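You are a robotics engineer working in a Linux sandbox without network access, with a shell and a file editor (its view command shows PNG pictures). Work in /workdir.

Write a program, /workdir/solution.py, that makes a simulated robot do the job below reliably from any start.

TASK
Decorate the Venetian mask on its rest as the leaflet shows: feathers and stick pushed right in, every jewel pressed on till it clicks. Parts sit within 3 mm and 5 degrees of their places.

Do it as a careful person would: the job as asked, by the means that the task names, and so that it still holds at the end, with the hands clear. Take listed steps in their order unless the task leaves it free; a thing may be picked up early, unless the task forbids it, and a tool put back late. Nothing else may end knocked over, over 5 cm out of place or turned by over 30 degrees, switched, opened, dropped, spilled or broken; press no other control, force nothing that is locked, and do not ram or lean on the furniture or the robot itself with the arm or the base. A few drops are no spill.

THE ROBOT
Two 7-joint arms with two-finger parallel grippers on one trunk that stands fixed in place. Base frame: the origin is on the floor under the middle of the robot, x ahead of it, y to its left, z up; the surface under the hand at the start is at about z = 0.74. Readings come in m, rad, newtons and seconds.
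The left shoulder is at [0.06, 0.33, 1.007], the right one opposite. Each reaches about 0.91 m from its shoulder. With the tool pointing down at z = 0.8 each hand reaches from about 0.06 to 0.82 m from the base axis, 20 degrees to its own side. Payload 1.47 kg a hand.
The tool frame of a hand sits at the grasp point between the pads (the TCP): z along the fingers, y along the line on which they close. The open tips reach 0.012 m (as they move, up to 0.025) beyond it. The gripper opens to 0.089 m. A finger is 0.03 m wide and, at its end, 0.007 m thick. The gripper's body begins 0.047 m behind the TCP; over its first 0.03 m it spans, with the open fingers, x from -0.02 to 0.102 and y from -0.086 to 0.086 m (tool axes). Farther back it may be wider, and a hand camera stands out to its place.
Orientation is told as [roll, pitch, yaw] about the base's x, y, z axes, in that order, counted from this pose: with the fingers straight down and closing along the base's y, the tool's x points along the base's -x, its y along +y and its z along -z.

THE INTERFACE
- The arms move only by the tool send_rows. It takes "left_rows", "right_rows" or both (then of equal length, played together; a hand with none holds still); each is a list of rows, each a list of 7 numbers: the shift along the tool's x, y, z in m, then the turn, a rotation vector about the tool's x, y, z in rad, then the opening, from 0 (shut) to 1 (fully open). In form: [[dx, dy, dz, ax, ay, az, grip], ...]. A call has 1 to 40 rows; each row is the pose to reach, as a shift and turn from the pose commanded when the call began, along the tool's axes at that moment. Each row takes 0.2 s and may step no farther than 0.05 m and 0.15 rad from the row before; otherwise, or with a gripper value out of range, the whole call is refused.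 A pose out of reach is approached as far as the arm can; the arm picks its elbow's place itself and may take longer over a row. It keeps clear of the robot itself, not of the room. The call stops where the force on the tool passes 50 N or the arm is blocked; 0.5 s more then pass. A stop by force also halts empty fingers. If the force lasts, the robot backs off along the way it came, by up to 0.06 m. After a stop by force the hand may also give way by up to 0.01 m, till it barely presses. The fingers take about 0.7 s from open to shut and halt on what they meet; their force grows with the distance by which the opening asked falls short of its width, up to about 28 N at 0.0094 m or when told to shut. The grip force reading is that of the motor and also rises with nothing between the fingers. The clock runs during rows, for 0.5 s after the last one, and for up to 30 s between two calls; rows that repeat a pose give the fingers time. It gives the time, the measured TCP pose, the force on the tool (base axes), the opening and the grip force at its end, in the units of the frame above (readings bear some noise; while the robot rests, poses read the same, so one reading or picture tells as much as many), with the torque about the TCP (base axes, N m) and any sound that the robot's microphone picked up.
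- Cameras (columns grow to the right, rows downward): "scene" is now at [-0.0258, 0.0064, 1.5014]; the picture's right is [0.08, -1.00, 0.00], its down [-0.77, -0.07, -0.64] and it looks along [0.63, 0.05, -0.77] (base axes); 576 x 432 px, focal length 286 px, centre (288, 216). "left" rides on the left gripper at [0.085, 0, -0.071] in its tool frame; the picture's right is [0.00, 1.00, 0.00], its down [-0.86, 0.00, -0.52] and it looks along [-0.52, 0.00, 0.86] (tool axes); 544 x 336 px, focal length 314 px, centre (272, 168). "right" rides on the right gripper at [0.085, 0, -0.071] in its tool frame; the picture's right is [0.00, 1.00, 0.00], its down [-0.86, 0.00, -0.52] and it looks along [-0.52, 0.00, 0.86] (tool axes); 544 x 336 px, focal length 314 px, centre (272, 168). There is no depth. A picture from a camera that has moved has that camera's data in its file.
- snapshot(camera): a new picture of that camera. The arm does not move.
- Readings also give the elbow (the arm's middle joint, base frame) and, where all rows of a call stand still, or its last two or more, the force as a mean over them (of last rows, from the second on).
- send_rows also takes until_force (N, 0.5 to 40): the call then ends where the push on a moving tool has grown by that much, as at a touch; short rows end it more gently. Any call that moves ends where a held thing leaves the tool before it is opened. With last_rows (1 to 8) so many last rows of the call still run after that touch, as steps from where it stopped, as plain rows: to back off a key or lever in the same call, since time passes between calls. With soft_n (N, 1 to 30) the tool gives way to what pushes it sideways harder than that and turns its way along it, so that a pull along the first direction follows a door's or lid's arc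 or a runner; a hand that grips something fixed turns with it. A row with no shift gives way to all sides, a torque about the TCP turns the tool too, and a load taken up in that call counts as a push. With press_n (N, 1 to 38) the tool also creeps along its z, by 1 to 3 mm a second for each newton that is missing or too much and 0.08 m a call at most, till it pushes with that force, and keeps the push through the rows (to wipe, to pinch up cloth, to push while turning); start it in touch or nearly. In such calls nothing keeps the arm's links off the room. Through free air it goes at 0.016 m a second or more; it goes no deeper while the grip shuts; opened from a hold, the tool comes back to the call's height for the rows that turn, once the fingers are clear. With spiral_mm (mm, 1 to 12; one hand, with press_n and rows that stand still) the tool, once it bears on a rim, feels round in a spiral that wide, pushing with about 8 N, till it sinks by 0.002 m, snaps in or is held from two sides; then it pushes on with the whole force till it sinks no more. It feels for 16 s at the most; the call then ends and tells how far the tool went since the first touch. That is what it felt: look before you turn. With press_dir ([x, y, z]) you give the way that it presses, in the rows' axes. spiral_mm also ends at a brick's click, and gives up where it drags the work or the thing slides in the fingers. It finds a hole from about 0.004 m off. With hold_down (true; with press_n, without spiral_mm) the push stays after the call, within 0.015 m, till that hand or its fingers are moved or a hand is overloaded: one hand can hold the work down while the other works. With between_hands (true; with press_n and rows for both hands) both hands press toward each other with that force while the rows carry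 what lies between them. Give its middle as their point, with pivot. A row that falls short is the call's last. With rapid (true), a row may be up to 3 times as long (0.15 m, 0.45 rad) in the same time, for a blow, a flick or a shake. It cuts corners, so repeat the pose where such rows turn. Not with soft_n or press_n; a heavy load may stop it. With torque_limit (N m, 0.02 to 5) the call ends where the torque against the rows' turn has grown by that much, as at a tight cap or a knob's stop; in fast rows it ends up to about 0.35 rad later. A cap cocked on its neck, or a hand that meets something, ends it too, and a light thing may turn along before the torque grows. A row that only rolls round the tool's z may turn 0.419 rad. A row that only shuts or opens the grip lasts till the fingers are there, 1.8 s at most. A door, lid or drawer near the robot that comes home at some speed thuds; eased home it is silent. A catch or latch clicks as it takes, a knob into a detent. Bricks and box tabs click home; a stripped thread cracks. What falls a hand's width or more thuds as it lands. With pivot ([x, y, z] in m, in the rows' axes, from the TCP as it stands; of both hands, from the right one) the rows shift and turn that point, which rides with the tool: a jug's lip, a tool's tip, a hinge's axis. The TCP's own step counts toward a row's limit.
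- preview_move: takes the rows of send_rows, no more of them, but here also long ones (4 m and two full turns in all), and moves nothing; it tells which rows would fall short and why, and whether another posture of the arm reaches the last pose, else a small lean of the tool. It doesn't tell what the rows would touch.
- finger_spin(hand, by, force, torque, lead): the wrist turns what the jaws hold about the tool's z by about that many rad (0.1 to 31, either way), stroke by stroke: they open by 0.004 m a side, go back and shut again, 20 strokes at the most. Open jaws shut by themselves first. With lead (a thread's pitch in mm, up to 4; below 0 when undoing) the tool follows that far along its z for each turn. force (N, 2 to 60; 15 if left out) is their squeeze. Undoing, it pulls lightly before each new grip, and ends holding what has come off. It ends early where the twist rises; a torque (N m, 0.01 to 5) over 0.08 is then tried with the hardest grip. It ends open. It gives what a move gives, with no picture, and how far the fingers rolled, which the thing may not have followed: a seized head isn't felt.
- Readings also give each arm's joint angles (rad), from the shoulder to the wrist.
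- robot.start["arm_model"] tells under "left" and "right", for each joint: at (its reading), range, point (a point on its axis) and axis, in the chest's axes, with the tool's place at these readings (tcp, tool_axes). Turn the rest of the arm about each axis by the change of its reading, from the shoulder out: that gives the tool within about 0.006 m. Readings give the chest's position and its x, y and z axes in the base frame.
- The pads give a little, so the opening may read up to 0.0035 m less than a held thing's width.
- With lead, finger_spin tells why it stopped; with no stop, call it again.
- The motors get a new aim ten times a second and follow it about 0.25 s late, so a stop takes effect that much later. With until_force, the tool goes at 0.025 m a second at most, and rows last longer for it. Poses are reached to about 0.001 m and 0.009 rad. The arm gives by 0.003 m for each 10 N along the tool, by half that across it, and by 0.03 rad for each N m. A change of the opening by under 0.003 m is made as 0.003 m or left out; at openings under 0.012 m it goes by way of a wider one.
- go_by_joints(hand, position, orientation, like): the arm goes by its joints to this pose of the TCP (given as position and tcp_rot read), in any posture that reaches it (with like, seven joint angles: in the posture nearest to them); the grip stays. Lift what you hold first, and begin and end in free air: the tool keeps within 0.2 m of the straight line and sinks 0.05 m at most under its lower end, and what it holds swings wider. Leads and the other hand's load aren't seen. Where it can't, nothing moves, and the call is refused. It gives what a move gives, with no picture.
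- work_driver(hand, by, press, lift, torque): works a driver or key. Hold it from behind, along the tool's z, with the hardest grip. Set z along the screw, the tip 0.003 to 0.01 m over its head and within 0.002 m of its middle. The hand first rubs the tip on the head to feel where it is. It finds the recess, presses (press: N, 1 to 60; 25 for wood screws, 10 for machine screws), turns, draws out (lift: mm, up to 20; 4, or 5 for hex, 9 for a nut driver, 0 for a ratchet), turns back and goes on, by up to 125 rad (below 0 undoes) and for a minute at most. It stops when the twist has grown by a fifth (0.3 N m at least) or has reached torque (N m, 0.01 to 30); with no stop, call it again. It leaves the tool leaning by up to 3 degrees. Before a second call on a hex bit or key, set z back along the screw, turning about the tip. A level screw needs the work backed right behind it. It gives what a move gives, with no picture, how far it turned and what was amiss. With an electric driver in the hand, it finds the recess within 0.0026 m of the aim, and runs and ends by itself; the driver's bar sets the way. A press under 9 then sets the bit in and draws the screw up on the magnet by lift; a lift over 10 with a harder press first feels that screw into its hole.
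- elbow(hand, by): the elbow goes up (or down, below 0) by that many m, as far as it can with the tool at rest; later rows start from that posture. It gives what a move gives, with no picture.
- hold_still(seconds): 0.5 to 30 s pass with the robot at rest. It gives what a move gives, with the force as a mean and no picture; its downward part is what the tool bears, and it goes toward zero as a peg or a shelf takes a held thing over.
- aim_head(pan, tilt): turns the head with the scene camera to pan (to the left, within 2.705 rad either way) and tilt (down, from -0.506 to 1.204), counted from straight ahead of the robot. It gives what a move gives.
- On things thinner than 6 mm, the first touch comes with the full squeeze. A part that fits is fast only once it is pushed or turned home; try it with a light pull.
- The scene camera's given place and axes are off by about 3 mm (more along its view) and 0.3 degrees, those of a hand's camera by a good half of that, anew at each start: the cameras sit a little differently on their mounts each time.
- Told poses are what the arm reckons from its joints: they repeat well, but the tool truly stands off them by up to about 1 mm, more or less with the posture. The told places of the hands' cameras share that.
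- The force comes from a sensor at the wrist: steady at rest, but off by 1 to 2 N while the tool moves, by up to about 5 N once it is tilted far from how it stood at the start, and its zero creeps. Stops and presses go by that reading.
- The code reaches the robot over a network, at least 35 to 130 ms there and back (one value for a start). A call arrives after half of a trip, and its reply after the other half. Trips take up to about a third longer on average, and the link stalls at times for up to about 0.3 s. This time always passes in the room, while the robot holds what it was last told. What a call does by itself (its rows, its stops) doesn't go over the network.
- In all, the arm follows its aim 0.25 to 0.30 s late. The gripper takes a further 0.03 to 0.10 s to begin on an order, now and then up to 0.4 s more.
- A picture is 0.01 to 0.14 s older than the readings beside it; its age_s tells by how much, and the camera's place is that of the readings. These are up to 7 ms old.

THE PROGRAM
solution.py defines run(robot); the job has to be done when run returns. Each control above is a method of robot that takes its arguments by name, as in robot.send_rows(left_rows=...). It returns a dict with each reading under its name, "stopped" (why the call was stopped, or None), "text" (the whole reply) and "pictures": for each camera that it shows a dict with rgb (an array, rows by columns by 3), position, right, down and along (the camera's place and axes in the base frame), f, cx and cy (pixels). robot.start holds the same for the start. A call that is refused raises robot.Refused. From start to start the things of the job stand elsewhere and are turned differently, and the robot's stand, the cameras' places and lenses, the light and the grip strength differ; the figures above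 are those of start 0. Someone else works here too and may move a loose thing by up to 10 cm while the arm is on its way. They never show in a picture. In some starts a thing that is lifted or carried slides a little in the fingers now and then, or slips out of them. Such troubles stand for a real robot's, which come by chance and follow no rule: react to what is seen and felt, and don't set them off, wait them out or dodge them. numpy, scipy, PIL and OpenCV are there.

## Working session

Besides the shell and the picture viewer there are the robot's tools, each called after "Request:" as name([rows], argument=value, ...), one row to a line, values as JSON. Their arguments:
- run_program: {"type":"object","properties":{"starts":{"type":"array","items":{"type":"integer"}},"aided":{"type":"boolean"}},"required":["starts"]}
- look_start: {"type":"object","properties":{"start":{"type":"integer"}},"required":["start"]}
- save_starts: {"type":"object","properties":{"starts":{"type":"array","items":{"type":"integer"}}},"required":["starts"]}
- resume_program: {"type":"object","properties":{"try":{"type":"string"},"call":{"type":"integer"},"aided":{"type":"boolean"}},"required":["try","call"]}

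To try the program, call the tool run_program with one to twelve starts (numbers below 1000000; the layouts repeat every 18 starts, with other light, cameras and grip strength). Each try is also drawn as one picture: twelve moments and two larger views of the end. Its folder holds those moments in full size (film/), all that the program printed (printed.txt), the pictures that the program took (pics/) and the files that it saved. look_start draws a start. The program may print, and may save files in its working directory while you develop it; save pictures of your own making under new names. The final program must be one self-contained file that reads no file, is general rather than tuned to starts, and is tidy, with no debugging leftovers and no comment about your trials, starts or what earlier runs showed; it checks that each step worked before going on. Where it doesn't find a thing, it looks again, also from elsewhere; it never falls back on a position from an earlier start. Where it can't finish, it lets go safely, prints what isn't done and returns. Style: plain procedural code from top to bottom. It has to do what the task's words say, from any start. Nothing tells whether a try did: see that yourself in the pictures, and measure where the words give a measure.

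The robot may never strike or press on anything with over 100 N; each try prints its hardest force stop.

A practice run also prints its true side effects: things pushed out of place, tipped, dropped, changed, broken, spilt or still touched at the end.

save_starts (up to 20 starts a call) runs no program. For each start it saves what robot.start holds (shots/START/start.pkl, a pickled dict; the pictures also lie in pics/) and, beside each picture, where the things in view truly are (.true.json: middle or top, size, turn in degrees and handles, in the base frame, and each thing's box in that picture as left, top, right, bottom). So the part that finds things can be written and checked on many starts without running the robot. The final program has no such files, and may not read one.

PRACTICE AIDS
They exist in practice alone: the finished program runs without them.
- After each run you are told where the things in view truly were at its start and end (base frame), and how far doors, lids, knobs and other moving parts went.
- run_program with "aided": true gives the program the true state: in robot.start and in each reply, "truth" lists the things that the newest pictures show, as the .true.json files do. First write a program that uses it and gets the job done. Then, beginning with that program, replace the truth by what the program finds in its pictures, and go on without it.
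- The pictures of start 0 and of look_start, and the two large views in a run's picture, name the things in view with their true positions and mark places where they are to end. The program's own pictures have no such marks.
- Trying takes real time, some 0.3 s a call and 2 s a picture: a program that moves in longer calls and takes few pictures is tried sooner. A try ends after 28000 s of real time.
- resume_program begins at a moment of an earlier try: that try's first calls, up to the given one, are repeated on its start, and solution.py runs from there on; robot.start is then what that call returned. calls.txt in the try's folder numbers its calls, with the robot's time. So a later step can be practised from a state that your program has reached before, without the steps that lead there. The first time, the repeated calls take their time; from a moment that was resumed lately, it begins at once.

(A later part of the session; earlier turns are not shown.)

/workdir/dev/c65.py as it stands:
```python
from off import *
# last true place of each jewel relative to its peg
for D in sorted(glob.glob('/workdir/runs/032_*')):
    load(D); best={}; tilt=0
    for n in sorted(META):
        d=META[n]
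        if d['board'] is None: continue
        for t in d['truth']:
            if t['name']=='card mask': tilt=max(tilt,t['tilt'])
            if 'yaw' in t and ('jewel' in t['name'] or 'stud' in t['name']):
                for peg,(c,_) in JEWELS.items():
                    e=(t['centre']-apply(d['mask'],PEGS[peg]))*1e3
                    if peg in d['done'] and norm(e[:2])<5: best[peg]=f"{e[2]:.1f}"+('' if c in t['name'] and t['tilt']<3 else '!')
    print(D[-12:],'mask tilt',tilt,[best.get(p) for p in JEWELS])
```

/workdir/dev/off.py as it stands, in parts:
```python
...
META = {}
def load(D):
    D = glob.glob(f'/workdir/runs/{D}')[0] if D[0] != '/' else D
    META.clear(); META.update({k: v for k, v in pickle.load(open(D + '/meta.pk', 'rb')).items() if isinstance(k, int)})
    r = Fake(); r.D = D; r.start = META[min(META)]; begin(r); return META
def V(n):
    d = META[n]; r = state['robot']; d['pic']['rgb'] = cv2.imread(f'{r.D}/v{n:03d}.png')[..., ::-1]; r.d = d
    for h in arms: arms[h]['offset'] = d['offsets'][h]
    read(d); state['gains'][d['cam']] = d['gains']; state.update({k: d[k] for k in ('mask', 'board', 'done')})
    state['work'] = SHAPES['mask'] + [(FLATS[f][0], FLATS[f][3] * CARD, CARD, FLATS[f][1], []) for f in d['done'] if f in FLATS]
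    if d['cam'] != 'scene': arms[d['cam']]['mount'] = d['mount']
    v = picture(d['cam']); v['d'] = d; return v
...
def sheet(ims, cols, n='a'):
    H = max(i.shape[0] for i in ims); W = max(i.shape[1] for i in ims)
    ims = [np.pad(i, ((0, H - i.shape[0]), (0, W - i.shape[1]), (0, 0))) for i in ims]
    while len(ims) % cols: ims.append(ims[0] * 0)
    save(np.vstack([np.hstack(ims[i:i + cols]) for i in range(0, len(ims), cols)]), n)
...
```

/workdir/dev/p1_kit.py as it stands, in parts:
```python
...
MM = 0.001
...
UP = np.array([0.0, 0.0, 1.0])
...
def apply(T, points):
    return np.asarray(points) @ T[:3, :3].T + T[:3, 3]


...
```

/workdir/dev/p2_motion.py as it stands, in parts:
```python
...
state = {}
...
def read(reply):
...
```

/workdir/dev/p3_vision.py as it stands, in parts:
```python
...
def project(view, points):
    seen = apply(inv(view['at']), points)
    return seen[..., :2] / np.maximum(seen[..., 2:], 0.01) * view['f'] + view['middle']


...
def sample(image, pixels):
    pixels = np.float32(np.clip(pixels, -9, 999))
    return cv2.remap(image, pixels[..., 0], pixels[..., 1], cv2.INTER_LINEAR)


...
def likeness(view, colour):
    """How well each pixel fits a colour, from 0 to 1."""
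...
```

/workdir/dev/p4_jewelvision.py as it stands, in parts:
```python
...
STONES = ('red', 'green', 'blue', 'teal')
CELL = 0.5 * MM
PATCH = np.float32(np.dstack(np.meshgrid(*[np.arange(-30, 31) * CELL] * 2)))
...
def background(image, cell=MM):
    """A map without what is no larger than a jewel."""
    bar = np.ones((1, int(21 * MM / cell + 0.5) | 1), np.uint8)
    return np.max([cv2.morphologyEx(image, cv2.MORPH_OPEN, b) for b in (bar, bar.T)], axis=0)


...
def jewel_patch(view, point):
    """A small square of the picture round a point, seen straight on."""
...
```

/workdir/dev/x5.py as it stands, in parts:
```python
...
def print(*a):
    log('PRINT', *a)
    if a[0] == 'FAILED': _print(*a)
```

```bash
cd /workdir; D=runs/034_start163; sed -n 372,410p $D/log.txt | cut -c1-200; cd dev; cat > c70.py <<'E'
from off import *
D='/workdir/runs/034_start163'; load(D)
for k in sorted(k for k in META if isinstance(k,int)):
    if 535<=k<=612:
        d=META[k]; c=d['cam']
        if c!='scene': print(k,c,d['where'][:8],((d[c+'_position']-d['board'][:3,3])*1e3).round().astype(int), np.round(d[c+'_position'],3), np.round(d[c+'_tcp_rot'],2),np.round(d[c+'_joint angles'],1))
E
python3 c70.py; sed -n 540,600p ../runs/034_start163/calls.txt | cut -c1-160
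```

```text
[524]     mv r 28 (4.5 46.6 29.4) F (0.7 0.1 0.1) w 14.0 T heard: snap
[526] STEP left outer brow t 980.4 cpu 23
[532]   jewel blue 2 0.77 (-77.8 45.3 -19.1) moved (-0.1 -0.0 0.1) tilt 0 az 0 err (-0.6 0.8 0.9) blue  T0
[535]   jewel blue 3 0.77 (-77.8 45.3 -19.2) moved (0.0 -0.0 -0.0) tilt 0 az 0 err (-0.6 0.8 0.8) blue  T0
[537]     mv r 2.5 (-88.3 45.6 -0.6) F (0.1 -0.2 0.3) w 20.8 T
[539]   take right (-88.2 45.6 1.2 0.0 -0.2 179.9) off (-0.4 0.3 3.7) w 14.0 13.7 27.8
[543]   fit work 1 0.81 (-0.5 -0.4 0.0 -0.0 0.0 0.3)
[545]     mv r 3 (16.7 100.2 32.7) F (0.1 -0.3 0.3) w 13.7 T
[546]     mv r 28 (16.2 99.7 29.3) F (1.0 -0.7 0.4) w 13.7 T heard: snap
[548] STEP right cheek t 1016.3 cpu 23
[551] PRINT right cheek: the right arm fell short
[553]     JOINTS right (0.9 0.8 0.7 1.4 -0.5 1.2 1.7) (0.5 -0.9 -1.0 2.3 -0.7 1.5 -1.4) None dt 5.1
[559]   jewel teal 2 0.75 (-125.2 235.0 -18.5) moved (-0.1 -0.0 -0.3) tilt 0 az 0 err (-0.1 0.4 1.6) teal  T0
[562]   jewel teal 3 0.70 (-125.2 235.0 -18.7) moved (0.0 -0.0 -0.2) tilt 0 az 0 err (-0.0 0.4 1.4) teal  T0
[564]     mv r 2.5 (-132.3 235.4 -0.6) F (0.2 -0.1 0.2) w 20.8 T
[566]   take right (-132.4 235.3 1.5 0.0 -0.1 -179.9) off (-0.3 0.3 4.0) w 14.0 14.0 28.1
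[570]   fit work 1 0.92 (-0.8 -0.1 0.0 -0.0 0.0 0.0)
[572]     mv r 3 (-38.6 -105.6 32.9) F (0.5 0.1 0.3) w 14.0 T
[573]     mv r 28 (-39.4 -105.7 29.1) F (0.5 -1.1 2.3) w 14.0 T heard: snap
[575] STEP left cheek t 1066.7 cpu 24
[578] PRINT left cheek: the right arm fell short
[580]     JOINTS right (1.0 0.7 0.5 1.4 -0.3 1.1 1.6) (0.5 -0.9 -1.0 2.3 -0.7 1.5 -1.4) None dt 5.0
[585] PRINT left cheek: the right arm fell short
[587]     JOINTS right (1.1 0.7 0.4 1.4 -0.2 1.1 1.5) (0.5 -0.9 -1.0 2.3 -0.7 1.5 -1.4) None dt 4.4
[592] PRINT left cheek: the right arm fell short
[594]     JOINTS right (1.0 0.5 0.4 1.8 -0.3 0.9 0.9) (0.5 -0.9 -1.0 2.3 -0.7 1.5 -1.4) None dt 4.3
[599] PRINT left cheek: the right arm fell short
[601]     JOINTS right (1.0 0.5 0.5 1.8 -0.3 0.9 0.9) (0.5 -0.9 -1.0 2.3 -0.7 1.5 -1.4) None dt 3.6
[607]   jewel teal 2 0.51 (-197.5 303.3 -29.5) moved (0.1 -0.1 -0.3) tilt 0 az 0 err (-0.5 0.7 1.5) teal  T0
[610]   jewel teal 3 0.34 (-197.5 303.2 -29.5) moved (0.0 -0.1 0.0) tilt 0 az 0 err (-0.5 0.6 1.6) teal  T0
[612]     mv r 2.5 (-208.0 302.9 -11.9) F (0.0 0.0 0.5) w 21.2 T
[614]   take right (-207.9 303.0 -9.8 0.0 -0.1 179.9) off (-0.3 -0.2 3.7) w 14.0 14.0 27.8
[618]   fit work 1 0.80 (0.1 -1.0 0.0 -0.0 0.0 -0.1)
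[620]     mv r 3 (-37.6 107.8 32.9) F (0.0 0.0 0.3) w 14.0 T
[621]     mv r 28 (-38.9 106.8 29.5) F (0.1 -0.4 0.3) w 14.0 T
[626]     mv r 2.5 (-37.7 97.9 42.5) F (0.0 -0.2 0.5) w 0.0 T
[627]     mv r 39 (-38.4 96.2 41.4) F (-0.5 -0.4 1.8) w 0.0 T heard: snap
[628] STEP purple feather t 1180.8 cpu 26
[629] BEFORE PUSH
535 right jewel_pi [-88  45  24] [ 0.34 -0.02  0.8 ] [ 0.   -0.    3.14] [-0.   0.2  0.8  2.4 -0.2  0.6  1. ]
543 right bring_je [ 17 100  53] [0.44 0.03 0.83] [0.  0.  2.1] [ 0.2  0.4  0.6  2.  -0.3  0.8  2. ]
550 right jewel_pi [-247  224   59] [0.18 0.15 0.84] [0.   0.   3.14] [ 0.5  0.4  0.9  2.1 -0.4  0.8  1.6]
555 right overview [-127  269  131] [0.3  0.2  0.91] [ 0.   -0.   -3.14] [ 0.9  0.4  0.3  1.6 -0.2  1.1  1.2]
557 right jewel_pi [-171  315   57] [0.26 0.24 0.83] [ 0.   -0.   -3.14] [ 1.   0.6  0.3  1.6 -0.2  1.   1.4]
559 right jewel_pi [-169  156   58] [0.26 0.09 0.83] [ 0.   -0.   -3.14] [ 0.8  0.2  0.4  2.3 -0.1  0.7  1.2]
562 right jewel_pi [-133  235   24] [0.29 0.17 0.8 ] [ 0.   -0.   -3.14] [ 0.8  0.5  0.3  1.9 -0.2  0.8  1.3]
570 right bring_je [ -38 -106   53] [ 0.39 -0.17  0.83] [ 0.   -0.   -1.56] [ 0.3 -0.1  0.2  2.6  0.   0.6 -1.2]
577 right jewel_pi [-244  224   59] [0.18 0.15 0.84] [ 0.   -0.   -3.14] [ 0.8  0.3  0.6  2.1 -0.2  0.8  1.5]
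582 right overview [-126  270  132] [0.3  0.2  0.91] [0.   0.   3.14] [ 0.9  0.4  0.3  1.6 -0.2  1.1  1.3]
584 right jewel_pi [-245  223   59] [0.18 0.15 0.84] [0.   0.   3.14] [ 0.9  0.3  0.4  2.1 -0.2  0.8  1.4]
589 right overview [-126  270  135] [0.3  0.2  0.91] [ 0.   -0.   -3.14] [ 0.9  0.4  0.3  1.6 -0.2  1.1  1.2]
591 right jewel_pi [-189  212   58] [0.24 0.14 0.83] [ 0.   0.  -2.5] [ 0.8  0.3  0.4  2.1 -0.2  0.8  0.7]
596 right overview [-124  270  132] [0.3  0.2  0.91] [-0.    0.   -3.14] [ 0.9  0.4  0.3  1.6 -0.2  1.1  1.2]
598 right jewel_pi [-188  211   59] [0.24 0.14 0.84] [-0.01 -0.   -2.51] [ 0.8  0.3  0.5  2.1 -0.2  0.8  0.7]
603 right overview [-124  269  130] [0.3  0.2  0.91] [ 0.    0.   -3.14] [ 0.9  0.5  0.4  1.6 -0.2  1.1  1.3]
605 right jewel_pi [-198  394   58] [0.23 0.33 0.83] [0.   0.   2.61] [ 1.2  0.9  0.2  1.1 -0.2  1.2  1.9]
607 right jewel_pi [-278  257   58] [0.15 0.19 0.83] [0.   0.   2.61] [ 1.1  0.4  0.3  2.  -0.1  0.8  2. ]
610 right jewel_pi [-207  303   12] [0.22 0.23 0.79] [ 0.   -0.    3.14] [ 1.   0.6  0.3  1.7 -0.2  0.8  1.5]
540 1000.6 s send_rows
541 1003.7 s send_rows
542 1005.0 s send_rows
543 1005.1 s snapshot
544 1006.6 s send_rows
545 1009.0 s send_rows
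546 1013.3 s send_rows
547 1014.6 s send_rows
548 1016.3 s send_rows
549 1020.0 s send_rows
550 1020.1 s snapshot
551 1021.8 s send_rows
552 1022.9 s send_rows
553 1028.0 s go_by_joints
554 1034.0 s send_rows
555 1034.2 s snapshot
556 1035.8 s send_rows
557 1035.9 s snapshot
558 1037.8 s send_rows
559 1037.9 s snapshot
560 1039.9 s send_rows
561 1042.2 s send_rows
562 1042.3 s snapshot
563 1043.9 s send_rows
564 1046.8 s send_rows
565 1047.7 s send_rows
566 1049.0 s send_rows
567 1050.9 s send_rows
568 1054.8 s send_rows
569 1056.0 s send_rows
570 1056.2 s snapshot
571 1057.7 s send_rows
572 1060.0 s send_rows
573 1063.8 s send_rows
574 1065.0 s send_rows
575 1066.7 s send_rows
576 1071.3 s send_rows
577 1071.4 s snapshot
578 1073.1 s send_rows
579 1074.8 s send_rows
580 1079.8 s go_by_joints
581 1085.8 s send_rows
582 1086.0 s snapshot
583 1088.0 s send_rows
584 1088.2 s snapshot
585 1090.6 s send_rows
586 1091.7 s send_rows
587 1096.1 s go_by_joints
588 1102.9 s send_rows
589 1103.1 s snapshot
590 1105.5 s send_rows
591 1105.7 s snapshot
592 1107.2 s send_rows
593 1108.0 s send_rows
594 1112.3 s go_by_joints
595 1118.3 s send_rows
596 1118.5 s snapshot
597 1120.9 s send_rows
598 1121.1 s snapshot
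599 1122.6 s send_rows
600 1123.5 s send_rows
```

```bash
cd /workdir; ls shots | tr '\n' ' '; ls shots/1 shots/1/pics; python3 - <<'E'
import json,glob,numpy as np
for s in range(18):
    f=glob.glob(f'/workdir/shots/{s}/pics/*scene*.true.json')
    if not f: print(s,'none'); continue
    T=json.load(open(f[0]))
    L=T if isinstance(T,list) else T.get('things',T)
    if s==0: print(str(L)[:400])
    o=[]
    for t in L:
        p=t.get('centre') or t.get('middle') or t.get('top')
        if p is None: continue
        for h,sd in (('l',1),('r',-1)):
            dx,dy=p[0]-.06,p[1]-.33*sd
            far,b=np.hypot(dx,dy),-sd*np.degrees(np.arctan2(dy,dx))
            if b>66 and far<.70: o.append(f"{h}:{t['name'][:8]} {far:.2f} {b:.0f}")
    print(s,o)
E
```

```text
0 1 10 11 12 13 14 15 16 17 2 3 4 5 6 7 8 9 shots/1:
pics
start.pkl

shots/1/pics:
000_left.json
000_left.png
000_left.true.json
000_right.json
000_right.png
000_right.true.json
000_scene.json
000_scene.png
000_scene.true.json
[{'name': 'lilac crown', 'centre': [0.563, 0.46, 0.761], 'size': [0.14, 0.119, 0.004], 'yaw': -90.0, 'tilt': 0, 'foot_top_z': [0.759, 0.763], 'box': [149, 198, 190, 226]}, {'name': 'pink petal', 'centre': [0.566, 0.328, 0.761], 'size': [0.046, 0.081, 0.004], 'yaw': -90.0, 'tilt': 0, 'foot_top_z': [0.759, 0.763], 'box': [200, 204, 215, 223]}, {'name': 'left yellow brow', 'centre': [0.444, 0.465, 0.
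0 []
1 []
2 []
3 []
4 []
5 []
6 []
7 []
8 []
9 []
10 []
11 []
12 []
13 ['r:blue jew 0.66 67']
14 []
15 []
16 []
17 []
```

```bash
cd /workdir; D=runs/034_start164; grep -n "PRINT\|STEP" $D/log.txt | sed -n 12,40p; sed -i 's/032_/034_/' dev/c65.py; cd dev; python3 c65.py
```

```text
241:[255] STEP right frill t 473.1 cpu 7
265:[274] STEP petal t 508.6 cpu 8
289:[293] STEP upper middle t 545.2 cpu 8
333:[380] PRINT upper middle: its jewel was not found
378:[469] PRINT upper middle: its jewel was not found
418:[550] PRINT upper middle: its jewel was not found
419:[550] PRINT FAILED upper middle
420:[550] STEP lower middle t 1061.5 cpu 49
431:[579] STEP right crown t 1119.0 cpu 50
441:[604] STEP left crown t 1167.0 cpu 50
451:[629] STEP right outer brow t 1217.0 cpu 51
461:[655] STEP right inner brow t 1270.6 cpu 52
471:[680] STEP left inner brow t 1317.9 cpu 53
481:[705] STEP left outer brow t 1364.3 cpu 54
489:[731] STEP right cheek t 1405.1 cpu 55
499:[756] STEP left cheek t 1454.9 cpu 56
509:[782] STEP upper middle t 1503.9 cpu 57
517:[804] STEP purple feather t 1547.6 cpu 58
536:[816] STEP orange feather t 1568.4 cpu 58
550:[828] STEP teal feather t 1597.2 cpu 58
564:[839] STEP stick t 1615.5 cpu 58
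578:[851] PRINT The mask is decorated.
034_start163 mask tilt 0 ['2.0', '2.0', '1.0', '1.0', '0.9', '1.0', '1.0', '1.0', '0.9', '1.0']
034_start164 mask tilt 0 ['2.3', '2.3', '1.3', '1.3', '1.3', '1.3', '1.3', '1.3', '1.3', None]
034_start165 mask tilt 0 ['2.2', '2.2', '1.2', '1.2', '1.2', '1.2', '1.2', '1.2', '1.2', '1.2']
034_start177 mask tilt 0 ['2.2', '2.2', '1.2', '1.2', '1.2', '1.2', '1.2', '1.2', '1.1', '1.2']
034_start178 mask tilt 0 ['1.9', '1.9', '0.9', '0.9', '0.8', '0.9', '0.9', '0.9', '0.8', '0.9']
```

```bash
cd /workdir; D=runs/034_start164; sed -n 289,312p $D/log.txt | cut -c1-170; sed -n 420,424p $D/log.txt | cut -c1-170;  sed -n 499,516p $D/log.txt | cut -c1-170; cat dev/x6.py | head -60
```

```text
[293] STEP upper middle t 545.2 cpu 8
[297]   jewel red 2 0.74 (-144.5 -9.7 -19.5) moved (-0.1 0.0 -0.1) tilt 0 az 0 err (-0.8 0.6 -0.8) red j T0
[301]   jewel red 2 0.33 (-37.0 118.5 -16.1) moved (1.5 1.0 1.0) tilt 96 az -33 err (1.5 -0.0 2.7) white T0
[301]   jewel red 2 0.41 (-36.3 125.6 -25.1) moved (2.6 -0.0 2.0) tilt 113 az 52 err (2.1 7.1 -6.4) white T0
[316]   jewel pearl 2 0.02 (-143.7 -255.4 -19.9) moved (0.2 -0.1 0.4) tilt 0 az 0 err (0.3 -245.1 -1.2) red j T0
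[316]   jewel pearl 2 0.02 (-146.0 -250.3 -30.2) moved (0.9 -1.0 1.6) tilt 0 az 0 err (-1.9 -240.0 -11.5) red j T0
[316]   jewel pearl 2 0.02 (-143.0 -249.2 -20.2) moved (0.0 -0.0 0.4) tilt 0 az 0 err (1.0 -238.9 -1.5) red j T0
[316]   jewel pearl 2 0.00 (-146.4 -243.2 -31.8) moved (-0.5 -0.4 0.2) tilt 0 az 0 err (-2.4 -232.9 -13.1) red j T0
[322]   jewel green 2 0.75 (-203.4 130.8 -30.2) moved (-0.1 -0.1 -0.7) tilt 0 az 0 err (-1.0 0.0 0.5) green T0
[329]   jewel pearl 2 0.00 (38.3 67.4 -14.1) moved (-0.8 0.7 1.1) tilt 180 az 0 err (181.8 78.0 4.6) red j T0
[329]   jewel red 2 0.00 (36.9 62.5 -14.1) moved (-1.3 -1.4 0.8) tilt 180 az 0 err (180.4 73.0 4.6) red j T0
[329]   jewel pearl 2 0.00 (36.7 63.4 -25.3) moved (-0.7 1.0 0.8) tilt 180 az 0 err (180.2 74.0 -6.6) red j T0
[329]   jewel red 2 0.00 (35.2 58.1 -24.0) moved (-0.9 -0.6 1.4) tilt 180 az 0 err (178.7 68.6 -5.3) red j T0
[333]   jewel pearl 2 0.00 (65.6 26.0 -18.1) moved (-0.7 0.6 1.3) tilt 180 az 0 err (202.2 -84.4 1.6) green T0
[333]   jewel red 2 0.00 (66.0 23.7 -12.2) moved (-0.6 -0.5 2.5) tilt 93 az -164 err (202.6 -86.7 7.5) green T0
[333]   jewel pearl 2 0.00 (59.7 43.4 -29.4) moved (-0.2 0.2 0.4) tilt 180 az 0 err (196.3 -67.0 -9.7) green T0
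[333]   jewel red 2 0.00 (56.4 41.7 -31.0) moved (-1.2 0.6 0.7) tilt 120 az -94 err (193.0 -68.7 -11.3) green T0
[341]   jewel teal 2 0.72 (-184.8 326.8 -19.7) moved (0.0 0.0 -0.4) tilt 0 az 0 err (-16.7 144.1 0.0) blue  T0
[346]   jewel pearl 2 0.00 (-42.2 -294.6 -21.1) moved (0.4 0.6 0.3) tilt 0 az 0 err (160.9 -425.1 9.6) green T0
[346]   jewel pearl 2 0.00 (-45.0 -288.7 -32.0) moved (0.4 0.3 0.8) tilt 0 az 0 err (158.1 -419.2 -1.3) green T0
[353]   jewel pearl 2 0.00 (0.5 225.4 -20.4) moved (-0.3 1.0 -0.0) tilt 106 az 11 err (38.7 106.9 -1.7) white T0
[353]   jewel red 2 0.00 (0.8 225.0 -21.0) moved (-0.0 0.8 -0.2) tilt 107 az 7 err (39.0 106.6 -2.3) white T0
[353]   jewel pearl 2 0.00 (-2.1 218.9 -32.2) moved (-0.1 0.4 -1.1) tilt 110 az 19 err (36.2 100.5 -13.5) white T0
[353]   jewel red 2 0.00 (-2.0 219.3 -33.0) moved (-0.3 0.8 -1.4) tilt 106 az 14 err (36.3 100.9 -14.3) white T0
[550] STEP lower middle t 1061.5 cpu 49
[552]     JOINTS left (1.6 -1.1 -1.2 2.0 2.3 -1.7 -3.1) (0.5 -0.9 -1.0 2.3 -0.7 1.5 -1.4) None dt 4.7
[558]   jewel red 2 0.72 (-144.2 -9.8 -19.6) moved (-0.1 0.0 -0.2) tilt 0 az 0 err (-0.6 0.6 -0.9) red j T0
[561]   jewel red 3 0.67 (-144.2 -9.8 -19.8) moved (0.1 -0.0 -0.2) tilt 0 az 0 err (-0.5 0.5 -1.1) red j T0
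[563]     mv l 2.5 (-151.2 -10.2 -0.9) F (0.6 0.4 0.0) w 25.5 T
[756] STEP left cheek t 1454.9 cpu 56
[761]   jewel teal 2 0.72 (-184.8 327.0 -19.7) moved (0.0 0.0 -0.3) tilt 0 az 0 err (-0.7 0.2 0.1) teal  T0
[764]   jewel teal 3 0.71 (-184.8 327.0 -19.7) moved (0.0 0.0 -0.1) tilt 0 az 0 err (-0.7 0.2 -0.0) teal  T0
[766]     mv l 2.5 (-191.7 327.2 -0.9) F (0.3 0.3 0.1) w 21.2 T
[768]   take left (-191.0 327.4 1.2 0.1 -0.1 179.8) off (0.8 0.4 3.7) w 14.0 13.9 21.8
[772]   fit work 1 0.93 (-0.2 0.3 -0.0 0.0 0.0 0.1)
[774]     mv l 3 (-38.1 104.6 32.8) F (0.4 0.1 0.4) w 13.9 T
[775]     mv l 28 (-39.0 104.9 29.4) F (-1.0 1.3 3.8) w 13.9 T
[780]     mv l 2.5 (-38.8 97.5 42.2) F (0.3 0.4 0.5) w 0.0 T
[781]     mv l 39 (-39.2 98.7 41.1) F (-1.2 1.4 4.2) w 0.0 T heard: snap
[782] STEP upper middle t 1503.9 cpu 57
[788]   jewel pearl 2 0.81 (-92.5 53.3 -20.0) moved (-0.0 -0.1 -0.3) tilt 0 az 0 err (-1.0 -0.3 -1.2) white T0
[791]   jewel pearl 3 0.76 (-92.4 53.4 -19.5) moved (0.2 0.1 0.5) tilt 0 az 0 err (-0.8 -0.2 -0.8) white T0
[793]     mv l 2.5 (-97.2 47.7 -0.7) F (0.4 0.5 0.4) w 20.9 T
[795]   take left (-97.4 47.9 1.2 -0.2 0.0 45.0) off (-0.1 -0.6 3.7) w 14.0 13.9 21.6
[799]   fit work 1 0.83 (-0.2 0.3 -0.0 0.0 0.0 0.0)
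[801]     mv l 3 (54.2 0.5 36.9) F (0.5 0.4 0.3) w 13.9 T
[802]     mv l 28 (53.2 1.1 33.2) F (3.3 -0.6 -0.8) w 13.9 T heard: snap

# plants two jewels under the place of the left frill before it is laid
def plant(name):
    rng = _log.setdefault('rng', np.random.default_rng(int(np.sum(state['robot'].start['pictures']['scene']['rgb'], dtype=np.int64))))
    L = []
    for st in ((-100, 270, 130), (-100, 60, 130)):
        overview(st)
        L += [t for t in _log['truth'] if ('jewel' in t['name'] or 'stud' in t['name']) and is_handy('left', t['centre']) and (t['centre'] - state['board'][:3, 3])[0] < -.1]
    t = max(L, key=lambda t: (t['tilt'] > 30) + rng.random() + .25 * ('red' in t['name'] or 'pearl' in t['name']))
    c, J, views = look_at_jewel('left', np.array(t['centre']))
    if not c: raise Trouble('plant: none')
    hs = [base_heading(J), base_heading(J) + np.pi] if is_tipped(J) else np.arange(90, 271, 15) * DEG
    held = take_jewel('left', c, J, views, [(h, -10 * MM, 0) for h in hs])
    lo = _log.setdefault('order', int(rng.integers(2))) ^ (name == 'plant 2')
    phi = (rng.uniform(115, 132) if lo else rng.uniform(148, 165)) * DEG
    R = 55 * MM + jewel_width(c) / 2 + (rng.uniform(1, 4) if name == 'plant 1' else rng.uniform(1, 18)) * MM
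    at = arms['left']['at']; J = at @ held
    spot = state['board'] @ pose((-10 * MM, 61 * MM, BOARD_Z), phi) @ pose((R, 0, 0))
    down = spot @ inv(pose((*J[:2, 3], floor_under(J[:3, 3])), angles(at)[2])) @ at
    travel('left', raised(down, 6 * MM)); feel('left', raised(down, -4 * MM)); release('left', 2 * MM)
    _print('planted', c, round(tilt_of(J) / DEG), round(phi / DEG), round(R / MM)); log('PLANTED', c, _rel(spot)); state['overviews'].clear()
STAGES.insert(0, ('plant', plant, ['plant 1', 'plant 2']))
_sweep, _feel = sweep_under_frill, feel
def sweep_under_frill():
    log('SWEEP'); _log['sweep'] = True
    try: _sweep()
    finally: _log['sweep'] = False
    picture('scene'); log('SWEPT'); _tell('jewel', 'stud', 'card mask', 'left pink', 'board')
def feel(*a, **k):
    r = _feel(*a, **k)
    if _log.get('sweep') and len(a) > 3: picture(a[0]); _tell('card mask', 'left pink')
    return r
_log['limit'] = 4000
```

```bash
cd /workdir/dev; cat p4_jewelvision.py; cat c35.py
```

```text
# ---------------------------------------------------------------- what is on the mask

DEPTH = 23 * MM
STICK_SAG = pose((0, 0, -0.6 * MM), pitch=2.9 * DEG)
FEATHER_SAG = pose((MM, 0, -0.6 * MM), pitch=2 * DEG)


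def place_of(name):
    if name in SOCKETS:
        sag = STICK_SAG if name == 'stick' else FEATHER_SAG
        return state['mask'] @ SOCKETS[name] @ sag @ pose((-DEPTH, 0, 0))
    return raised(state['mask'], CARD * FLATS[name][3])


def surfaces():
    """The board, the mask and the flat parts on it: the frame of each top, and its outline."""
    return ([(raised(state['board'], BOARD_Z), BOARD), (state['mask'], MASK)]
            + [(place_of(name), FLATS[name][1]) for name in FLATS if name in state['done']])


def floor_under(point):
    """The height of what a jewel with its middle at this point lies on."""
    highest = max(point[2], state['board'][2, 3] - CARD)
    return max([T[2, 3] for T, edge in surfaces() if T[2, 3] < highest
                and cv2.pointPolygonTest(np.float32(edge), apply(inv(T), point)[:2], False) > 0],
               default=state['board'][2, 3] + TABLE_Z)


def rim(T, edge):
    return apply(T, np.insert(edge_points(edge, False)[0], 2, 0, axis=1))


def rims_of(names):
    return [rim(place_of(name), layer[3]) for name in names for layer in SHAPES[name]]


def outlines():
    """The edges of the surfaces and of the feathers and the stick, as points."""
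    return [rim(T, edge) for T, edge in surfaces()] + rims_of(SOCKETS)


def jewels_on_pegs():
    return [apply(state['mask'], PEGS[peg]) for peg in JEWELS if peg in state['done']]


def plain(view):
    """Where a picture shows none of the parts on the mask that could pass for a jewel's gold."""
    if 'plain' not in view:
        blank = dict(view, clear=np.ones_like(view['clear']))
        for points in rims_of([*SOCKETS, 'left brow', 'right brow']):
            cover(blank, points, False)
        for top in PEGS.values():
            cover(blank, apply(state['mask'], [top - UP * 2 * MM, top - UP * 4 * MM]))
        margin = int(4 * MM * view['f'] / (view['at'][2, 3] - state['mask'][2, 3] - BOARD_Z))
        view['plain'] = cv2.erode(blank['clear'], np.ones((3, 3)), iterations=margin)
    return view['plain']


# ---------------------------------------------------------------- finding jewels
# A jewel's frame lies on its axis, JEWEL_MIDDLE over its base, with z toward the stone.

JEWEL_MIDDLE = 6 * MM
STONES = ('red', 'green', 'blue', 'teal')
CELL = 0.5 * MM
PATCH = np.float32(np.dstack(np.meshgrid(*[np.arange(-30, 31) * CELL] * 2)))
FAN = np.float32(circle((0, 0), 1, 32))
ALONG_FAN = np.moveaxis(PATCH @ FAN.T, 2, 0).copy()


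def jewel_width(colour):
    return (19 if colour == 'red' else 14) * MM


def jewel_rings(colour):
    """The collar, the stone and the hole, each as rings of height and radius."""
    radius = jewel_width(colour) / 2 / MM
    stones = {'red': [(7, 8.5), (13.5, 4.3)],
              'pearl': [(7.8, 6.2), (9.7, 5.9), (11.5, 5), (13, 3.4), (13.9, 1)]}
    solids = [(0.2, radius), (6.8, radius)], stones.get(colour, [(7, 6.1), (12, 3.2)]), [(0.6, 2.1)]
    return [np.array(rings) * MM - [JEWEL_MIDDLE, 0] for rings in solids]


def warmth(rgb):
    return (rgb[..., :2].min(2) - rgb[..., 2]) / (rgb.max(2) + 10)


def background(image, cell=MM):
    """A map without what is no larger than a jewel."""
    bar = np.ones((1, int(21 * MM / cell + 0.5) | 1), np.uint8)
    return np.max([cv2.morphologyEx(image, cv2.MORPH_OPEN, b) for b in (bar, bar.T)], axis=0)


def spot_jewels(view, frame, extent):
    """Small gold, pearly or stone-coloured spots on a level area: each one's place, and how much
    of each colour it has."""
    grid, pixels = plan_view(view, frame, np.add(extent, 20 * MM), MM)
    clear, rgb = sample(view['clear'], pixels), sample(view['rgb'], pixels)
    distance = norm(np.mgrid[-18:19, -18:19], axis=0)
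    disc, ring = ramp(distance, 10, 5), (distance > 13) & (distance < 18)
    kernel = np.float32(disc / disc.sum() - 2.5 * ring / ring.sum())
    maps = {colour: sample(likeness(view, colour), pixels) for colour in STONES + ('gold',)}
    warm, pale = warmth(rgb), rgb.min(2)
    maps['gold'] = np.maximum(maps['gold'], ramp(warm - background(warm), 0.06, 0.25))
    paler = pale / (cv2.morphologyEx(pale, cv2.MORPH_OPEN, np.ones((21, 21))) + 8)
    maps['pearl'] = (ramp(paler, 1.1, 1.4) * sample(likeness(view, 'white'), pixels)
                     * ramp(cv2.blur(maps['gold'], (21, 21)), 0, 0.02))
    maps['gold'] *= sample(plain(view), pixels)
    maps['pearl'] *= frame[2, 3] < state['mask'][2, 3]
    amounts = {colour: cv2.filter2D(m * clear, -1, kernel) for colour, m in maps.items()}
    total = sum(np.maximum(amount, 0) for amount in amounts.values())
    peaks = (total == cv2.dilate(total, np.ones((21, 21)))) & (total > 0.15)
    peaks &= cv2.erode(clear, np.ones((15, 15)), borderValue=0) > 0.99
    return [(grid[i, j], {colour: amount[i, j] for colour, amount in amounts.items()})
            for i, j in np.argwhere(peaks)]


def jewel_patch(view, point):
    """A small square of the picture round a point, seen straight on."""
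    ray = point - view['at'][:3, 3]
    right = unit(np.cross(view['at'][:3, 1], ray))
    axes = np.array([right, np.cross(unit(ray), right), unit(ray)])
    pixels = project(view, point + PATCH @ axes[:2])
    rgb = sample(view['rgb'], pixels) + 3
    tone = np.dstack([rgb / rgb.sum(2, keepdims=True) / 0.025, np.log(rgb.sum(2)) / 0.2])
    glare = ramp(rgb[..., :2].min(2), 225, 245)
    return {'view': view, 'axes': axes, 'range': norm(ray), 'pixels': pixels, 'tone': tone,
            'clear': sample(view['clear'], pixels) > 0.99,
            'plain': sample(plain(view), pixels) * (1 - glare)}


def draw_jewel(patch, colour, T):
    """Where the collar and the stone would show in a patch."""
    middle, axis = patch['axes'] @ (T[:3, 3] - patch['view']['at'][:3, 3]), patch['axes'] @ T[:3, 2]
    shapes = []
    for rings in jewel_rings(colour):
        centres = middle + rings[:, :1] * axis
        reach = centres[:, :2] @ FAN.T + rings[:, 1:] * np.sqrt(1.001 - (FAN @ axis[:2]) ** 2)
        reach = np.float32(reach * patch['range'] / centres[:, 2:]).max(0)
        shapes.append(0.5 - 0.5 * np.tanh((ALONG_FAN - reach[:, None, None]).max(0) / CELL))
    collar, stone, hole = shapes
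    if axis[2] < 0:
        return np.array([collar * (1 - stone), stone, 0 * hole])
    return np.array([collar, stone * (1 - collar), hole * ramp(axis[2], 0, 0.5)])


def label_by_colour(patch, colour):
    """Sorts a patch's pixels into collar, stone and hole; a colour counts for nothing where the
    background has it too."""
    view, pixels, light = patch['view'], patch['pixels'], patch['tone'][..., 3]
    rgb = sample(view['rgb'], pixels)
    warm, pale = warmth(rgb), rgb[..., :2].min(2)
    floor = np.clip(background(warm, CELL), 0, 0.5)
    shining = ramp(pale / (np.percentile(pale, 75) + 3), 1.45, 1.6) * ramp(warm, 0.04, 0.08)
    gold = np.maximum(ramp((warm - floor) / (0.6 - floor), 0.3, 0.55), shining)
    stone = sample(likeness(view, 'white' if colour == 'pearl' else colour), pixels) * (1 - shining)
    hole = (ramp(light - np.sum(light * gold) / (gold.sum() + 1), -2.5, -4.5)
            * ramp(cv2.blur(gold, (13, 13)), 0.4, 0.6))
    alike = background(stone, CELL)
    if colour == 'pearl':
        alike = cv2.dilate(alike, np.ones((41, 41)))
    else:  # A facet that mirrors the lamp shows no colour.
        alike = np.maximum(alike, ramp(rgb.min(2), 170, 200))
    dull = ramp(floor, 0.5, 0.4) * patch['plain']
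    patch['labels'] = np.array([np.maximum(gold, hole), stone, hole])
    patch['weights'] = np.array([dull, 1 - alike, dull]) * patch['clear']


def label_by_example(patch, colour, T):
    """Sorts a patch's pixels by the tones that collar, stone and background have at this pose."""
    shapes = draw_jewel(patch, colour, T)[:2]
    tone = patch['tone'].reshape(-1, 4)
    odds = []
    for shape in (*shapes, 1 - shapes.sum(0)):
        examples = patch['tone'][(shape > 0.7) & patch['clear']]
        examples = examples[::len(examples) // 150 + 1]
        gaps = np.sum(tone ** 2, 1)[:, None] + np.sum(examples ** 2, 1) - 2 * tone @ examples.T
        odds.append(np.sum((1 + abs(gaps) / 4) ** -4, axis=1) / (len(examples) + 10))
    patch['labels'][:2] = (odds / (np.sum(odds, axis=0) + 1e-12))[:2].reshape(shapes.shape)
    patch['weights'][:2] = patch['clear'] * patch['plain'], patch['clear']


def adjust_jewel(patches, colour, T, play, rounds):
    """Moves a jewel's model till it fits the patches' labels; play tells by how much it may move
    level, move in height, tip and turn. Gives the misfit and the pose."""
    def place(x):
        x = x * np.delete(spread(*play), 3)
        return pose(T[:3, 3] + x[:3], x[4]) @ shifted(T, -T[:3, 3]) @ pose(pitch=x[3])

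    def errors(x):
        P = place(x)
        return np.concatenate([((draw_jewel(p, colour, P) - p['labels']) * p['weights']).ravel()
                               for p in patches]) / 3

    x = np.zeros(5)
    for _ in range(rounds):
        error = errors(x)
        slopes = np.array([errors(x + d) - error for d in np.eye(5) * 0.02]) / 0.02
        x -= np.linalg.solve(slopes @ slopes.T * 0.7 + np.eye(5), slopes @ error + x)
    return np.sum(errors(x) ** 2) + x @ x, place(x)


def labelled_patches(views, colour, point):
    patches = [jewel_patch(view, point) for view in views]
    for patch in patches:
        label_by_colour(patch, colour)
    return patches


def agreement(patch, colour, T):
    """How well a jewel's collar covers the gold in a patch. Where little of it can be told from
    the background, the stone is judged instead, and more strictly. NaN if both are out of sight."""
    window = norm(PATCH, axis=2) < jewel_width(colour) / 2 + 4.5 * MM
    weights = patch['clear'] * patch['plain'], patch['weights'][1]
    shapes = draw_jewel(patch, colour, T)
    for label, shape, weight, power in zip(patch['labels'], shapes, weights, (1, 2)):
        seen, drawn = label * weight * window, shape * weight
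        if drawn.sum() > 0.5 * shape.sum() + 10:
            return (2 * np.minimum(seen, drawn).sum() / (seen.sum() + drawn.sum())) ** power
    return np.nan


def refine_jewel(views, colour, T, play):
    """Gives a jewel's pose, and how well it fits in the poorest view."""
    patches = labelled_patches(views, colour, T[:3, 3])
    P = adjust_jewel(patches, colour, T, play, 5)[1]
    for _ in range(2):
        for patch in patches:
            label_by_example(patch, colour, P)
        P = adjust_jewel(patches, colour, T, play, 6)[1]
    shares = [agreement(patch, colour, P) for patch in labelled_patches(views, colour, T[:3, 3])]
    return P, np.nan_to_num(np.fmin.reduce(shares))


def stone_colour(views, point):
    """The stone's colour; a pearl has none, and neither has a stone that is hidden."""
    patches = [jewel_patch(view, point) for view in views]
    areas, window = {'pearl': 12}, norm(PATCH, axis=2) < 11 * MM
    for colour in STONES:
        maps = [sample(likeness(p['view'], colour), p['pixels']) for p in patches]
        areas[colour] = sum((m - background(m, CELL))[window].sum() for m in maps)
    return max(areas, key=areas.get)


def is_tipped(J):
    return tilt_of(J) > 20 * DEG


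def make_out_jewel(views, point):
    """The colour and pose of the jewel at a point; the colour is None if there is none."""
    colour = stone_colour(views, point)
    J, share = fit_jewel(views, colour, point)
    if colour == 'pearl' and is_tipped(J):  # With its stone hidden, it may also be the large one.
        large, its_share = fit_jewel(views, 'red', point)
        if its_share > share and is_tipped(large):
            colour, J, share = 'red', large, its_share
    return (colour if share > (0.7 if is_tipped(J) else 0.45) else None), J


def fit_jewel(views, colour, point):
    """Tries the ways in which a jewel can lie; gives its pose and how well it fits."""
    patches = labelled_patches(views, colour, point)
    ways = [(0, 0, 0), (0, 180, 0)] + [(yaw, 115, 15) for yaw in range(0, 360, 45)]
    fits = []
    for yaw, tilt, play in ways:
        T = pose(point, yaw * DEG, tilt * DEG)
        fits.append((*adjust_jewel(patches, colour, T, (5, 5, play, 2 * play), 9), play))
    _, T, play = min(fits, key=lambda fit: fit[0])
    return refine_jewel(views, colour, T, (3, 3, play, 2 * play))
exec(open('off.py').read())
ims=[]
for r,n0 in [a.split(':') for a in sys.argv[2:]]:
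    load(f'{sys.argv[1]}_start{r}'); n=max(k for k in META if k<=int(n0)); v=V(n); im=np.clip(v['rgb']*1.25,0,255).astype(np.uint8)[:336,:544].copy()
    cv2.putText(im,f"{r}:{n} {v['d']['where']}",(5,15),0,.5,(255,255,0)); ims.append(im)
sheet(ims,3)
```

```bash
cd /workdir; D=runs/034_start164; sed -n 289,419p $D/log.txt | grep -v "jewel pearl 2 0.0\|jewel red 2 0.0" | grep -i "sweep\|swept\|white\|mv \|PRINT" | cut -c1-150
```

```text
[301]   jewel red 2 0.33 (-37.0 118.5 -16.1) moved (1.5 1.0 1.0) tilt 96 az -33 err (1.5 -0.0 2.7) white T0
[301]   jewel red 2 0.41 (-36.3 125.6 -25.1) moved (2.6 -0.0 2.0) tilt 113 az 52 err (2.1 7.1 -6.4) white T0
[370] SWEEP
[374]     mv l 2.5 (10.7 111.3 20.0) F (-0.7 0.1 1.9) w 88.7 T
[375]     mv l 2.5 (11.3 111.7 21.9) F (-0.9 0.1 1.4) w 88.7 
[380] SWEPT
[380] PRINT upper middle: its jewel was not found
[390]   jewel blue 2 0.67 (-92.5 55.2 -19.3) moved (0.2 -0.1 0.9) tilt 0 az 0 err (-1.0 0.6 -0.6) white T0
[459] SWEEP
[463]     mv l 2.5 (10.8 111.6 19.8) F (-0.9 0.3 2.1) w 88.7 T
[464]     mv l 2.5 (10.6 111.3 22.1) F (-0.9 0.3 1.6) w 88.7 
[469] SWEPT
[469] PRINT upper middle: its jewel was not found
[479]   jewel blue 2 0.64 (-92.9 54.9 -18.8) moved (0.1 0.0 1.0) tilt 0 az 0 err (-0.4 0.3 -0.1) white T0
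[540] SWEEP
[544]     mv l 2.5 (11.4 111.9 19.9) F (-0.5 0.3 1.8) w 88.7 T
[545]     mv l 2.5 (11.3 111.9 21.9) F (-0.8 0.7 1.3) w 88.7 
[550] SWEPT
[550] PRINT upper middle: its jewel was not found
[550] PRINT FAILED upper middle
```

```bash
cd /workdir/dev; cat off.py; cat b7.py; cat > c71.py <<'E'
exec(open('off.py').read())
load('034_start164')
ims=[]
for n in (388,390,477,479):
    v=V(n); p=apply(state['board'],np.array([-92.5,55,-19.3])*MM); u=project(v,p).astype(int)
    im=np.clip(v['rgb'],0,255).astype(np.uint8)[max(0,u[1]-60):u[1]+60,max(0,u[0]-60):u[0]+60]
    ims.append(cv2.resize(im,(300,300),interpolation=cv2.INTER_CUBIC))
sheet(ims,4)
E
python3 c71.py
```

```text
# offline harness: loads the solution's parts and replays saved pictures: load(run dir); V(call number)
import glob, pickle, time, os, sys
from PIL import Image
for _f in sorted(glob.glob('/workdir/dev/p[0-9]_*.py')): exec(compile(open(_f).read(), _f, 'exec'))
np.set_printoptions(precision=2, suppress=True, linewidth=170)
class Fake:
    def snapshot(s, camera): return {'pictures': {camera: s.d['pic']}}
META = {}
def load(D):
    D = glob.glob(f'/workdir/runs/{D}')[0] if D[0] != '/' else D
    META.clear(); META.update({k: v for k, v in pickle.load(open(D + '/meta.pk', 'rb')).items() if isinstance(k, int)})
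    r = Fake(); r.D = D; r.start = META[min(META)]; begin(r); return META
def V(n):
    d = META[n]; r = state['robot']; d['pic']['rgb'] = cv2.imread(f'{r.D}/v{n:03d}.png')[..., ::-1]; r.d = d
    for h in arms: arms[h]['offset'] = d['offsets'][h]
    read(d); state['gains'][d['cam']] = d['gains']; state.update({k: d[k] for k in ('mask', 'board', 'done')})
    state['work'] = SHAPES['mask'] + [(FLATS[f][0], FLATS[f][3] * CARD, CARD, FLATS[f][1], []) for f in d['done'] if f in FLATS]
    if d['cam'] != 'scene': arms[d['cam']]['mount'] = d['mount']
    v = picture(d['cam']); v['d'] = d; return v
def save(a, n='a'):
    Image.fromarray(np.clip(a, 0, 255).astype(np.uint8)).save(f'/workdir/pics/{n}.png')
for _f in glob.glob('/workdir/pics/a.png'): os.remove(_f)
def sheet(ims, cols, n='a'):
    H = max(i.shape[0] for i in ims); W = max(i.shape[1] for i in ims)
    ims = [np.pad(i, ((0, H - i.shape[0]), (0, W - i.shape[1]), (0, 0))) for i in ims]
    while len(ims) % cols: ims.append(ims[0] * 0)
    save(np.vstack([np.hstack(ims[i:i + cols]) for i in range(0, len(ims), cols)]), n)
def draw(v, shape, T, sc=1, im=None):
    if im is None: im = cv2.resize(np.clip(v['rgb'] * (.6 + .4 * v['clear'][..., None]) + 40 * (1 - v['clear'][..., None]), 0, 255).astype(np.uint8), None, fx=sc, fy=sc, interpolation=cv2.INTER_CUBIC)
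    r = match_edges(v, shape, T, 2); e = misfit(v, T, r)
    for p, ee, s in zip(project(v, apply(T, r[:, :3])), e, r[:, 7]):
        cv2.circle(im, tuple(np.int32(np.round((p + .5) * sc - .5))), 1 if sc > 1 else 0, (0, 255, 0) if abs(ee) < 1.2 and s > .3 else (255, 0, 0), -1)
    return im
def jdraw(vs, c, T, gain=1.3):
    o = []
    for v in vs:
        p = jewel_patch(v, T[:3, 3]); im = cv2.resize(np.clip(sample(v['rgb'], p['pixels']) * gain, 0, 255).astype(np.uint8), None, fx=2.5, fy=2.5, interpolation=cv2.INTER_CUBIC)
        for sh in draw_jewel(p, c, T):
            cv2.drawContours(im, cv2.findContours(np.uint8(cv2.resize(np.float32(sh), None, fx=2.5, fy=2.5) > .5), cv2.RETR_LIST, 1)[0], -1, (255, 0, 255), 1)
        o.append(im)
    return np.hstack(o)
def six(T): u = untwist(T); return np.r_[u[:3] * 1e3, u[3:] / DEG]
TRUE = {0:(.477,.13),1:(.427,-.07),2:(.527,-.02),3:(.527,-.07),4:(.477,.08),5:(.577,.03),6:(.527,.03),7:(.577,.03),8:(.527,.03),9:(.477,.08),10:(.577,-.07),11:(.527,-.07),12:(.527,-.02),13:(.477,.08),14:(.477,.08),15:(.477,-.02),16:(.427,-.07),17:(.527,.03)}
from off import *
import re
from multiprocessing import Pool
def one(D):
    load(D); seen={}; out=[]; rng=np.random.default_rng(1)
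    for l in open(D+'/log.txt'):
        m=re.match(r'\[(\d+)\]   jewel \w+ 2 [\d.]+ \(([^)]*)\)',l)
        if not m: continue
        n=int(m[1]); p=np.array(m[2].split(),float)*MM; key=tuple((p[:2]/.012).round())
        seen[key]=seen.get(key,0)+1
        if seen[key]>1: continue
        ks=[k for k in META if k<=n][-2:]; vs=[V(k) for k in ks]; p=apply(state['board'],p)
        L=[t for k in META if n-6<k<n+4 for t in META[k]['truth'] if ('jewel' in t['name'] or 'stud' in t['name']) and norm(t['centre']-p)<.012]
        q=p+np.r_[rng.normal(0,1.5*MM,2),0]; q[2]=floor_under(q)+JEWEL_MIDDLE
        for v in vs:
            for T,e in surfaces()[1:]:
                if T[2,3]>q[2]+.012: cover(v,rim(T,e),False)
        c,J=make_out_jewel(vs,q); t=L[0] if L else None
        e=(J[:3,3]-t['centre'])*1e3 if t else None
        plain=(t and c and c in t['name'] and t['tilt']<3 and tilt_of(J)<.1) or (not t and not c) or (t and c and t['tilt']>80 and abs(tilt_of(J)/DEG-t['tilt'])<12 and norm(e)<2.2)
        out.append((plain,f"{D[-2:]} {n} {c} tilt {tilt_of(J)/DEG:.0f} z {(J-state['board'])[2,3]*1e3:.0f} "+(f"{t['name'][:5]} {t['tilt']} {e.round(1)}" if t else 'NONE')))
    return out
if __name__=='__main__':
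    with Pool(4) as P: R=sum(P.map(one,sorted(glob.glob(f'/workdir/runs/{sys.argv[1]}_*'))),[])
    print(sum(bool(r[0]) for r in R),'plain'); print('\n'.join(r[1] for r in R if not r[0]))
```

View /workdir/pics/a.png

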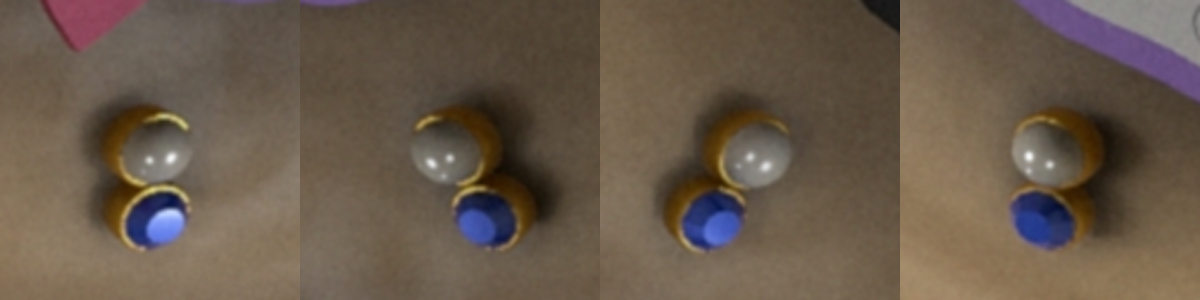

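```bash
cd /workdir/dev; mkdir -p bak11; cp p[0-9]_*.py bak11/; cat > c72.py <<'E'
from off import *
import re
from multiprocessing import Pool
def areas(views, point, R):
    patches = [jewel_patch(view, point) for view in views]
    window = norm(PATCH, axis=2) < R
    o={}
    for colour in STONES:
        maps = [sample(likeness(p['view'], colour), p['pixels']) for p in patches]
        o[colour] = sum((m - background(m, CELL))[window].sum() for m in maps)
    return o
def one(D):
    load(D); seen={}; out=[]
    for l in open(D+'/log.txt'):
        m=re.match(r'\[(\d+)\]   jewel (\w+) 2 ([\d.]+) \(([^)]*)\).* tilt 0 ',l)
        if not m or float(m[3])<.45: continue
        n=int(m[1]); p=np.array(m[4].split(),float)*MM
        ks=[k for k in META if k<=n][-2:]; vs=[V(k) for k in ks]; p=apply(state['board'],p)
        L=[t for k in META if n-6<k<n+4 for t in META[k]['truth'] if ('jewel' in t['name'] or 'stud' in t['name']) and norm(t['centre']-p)<.006]
        true=next((c for c in STONES+('pearl',) if L and c in L[0]['name']), m[2]+'?')
        out.append((D[-12:],n,true,m[2],areas(vs,p+UP*3.5*MM,5*MM)))
    return out
if __name__=='__main__':
    Ds=[d for r in ('023','024','025','027','030','031','032','034') for d in sorted(glob.glob(f'/workdir/runs/{r}_*')) if os.path.exists(d+'/meta.pk')]
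    with Pool(4) as P: R=sum(P.map(one,Ds),[])
    for c in STONES:
        A=sorted((round(r[4][c]),r[0][-8:],r[1]) for r in R if r[2].startswith(c))
        print(c,len(A),A[:4],'other max',max(round(v) for r in R if r[2].startswith(c) for k,v in r[4].items() if k!=c))
    A=sorted(((round(max(r[4].values())),r[0],r[1],r[3]) for r in R if r[2].startswith('pearl')),reverse=True)
    print('pearl',len(A),A[:6])
    print('misread',[(r[0],r[1],r[2],r[3],{k:round(v) for k,v in r[4].items() if v>1}) for r in R if not r[2].startswith(r[3])])
E
timeout 550 python3 c72.py
```

```text
red 126 [(66, 'start168', 296), (71, 'start178', 307), (125, 'start111', 483), (167, 'start172', 303)] other max 0
green 181 [(0, 'start116', 588), (250, 'start169', 397), (318, '_start58', 520), (325, '_start58', 300)] other max 11
blue 347 [(131, 'start178', 363), (184, 'start169', 461), (219, 'start168', 458), (255, 'start166', 528)] other max 23
teal 187 [(212, 'start125', 637), (247, '_start69', 479), (280, '_start62', 429), (288, 'start175', 558)] other max 16
pearl 83 [(0, '034_start178', 314, 'pearl'), (0, '034_start177', 362, 'pearl'), (0, '034_start177', 66, 'pearl'), (0, '034_start165', 320, 'pearl'), (0, '034_start164', 788, 'pearl'), (0, '034_start164', 479, 'blue')]
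misread [('027_start116', 588, 'green', 'pearl', {}), ('034_start164', 390, 'pearl', 'blue', {}), ('034_start164', 479, 'pearl', 'blue', {})]
```

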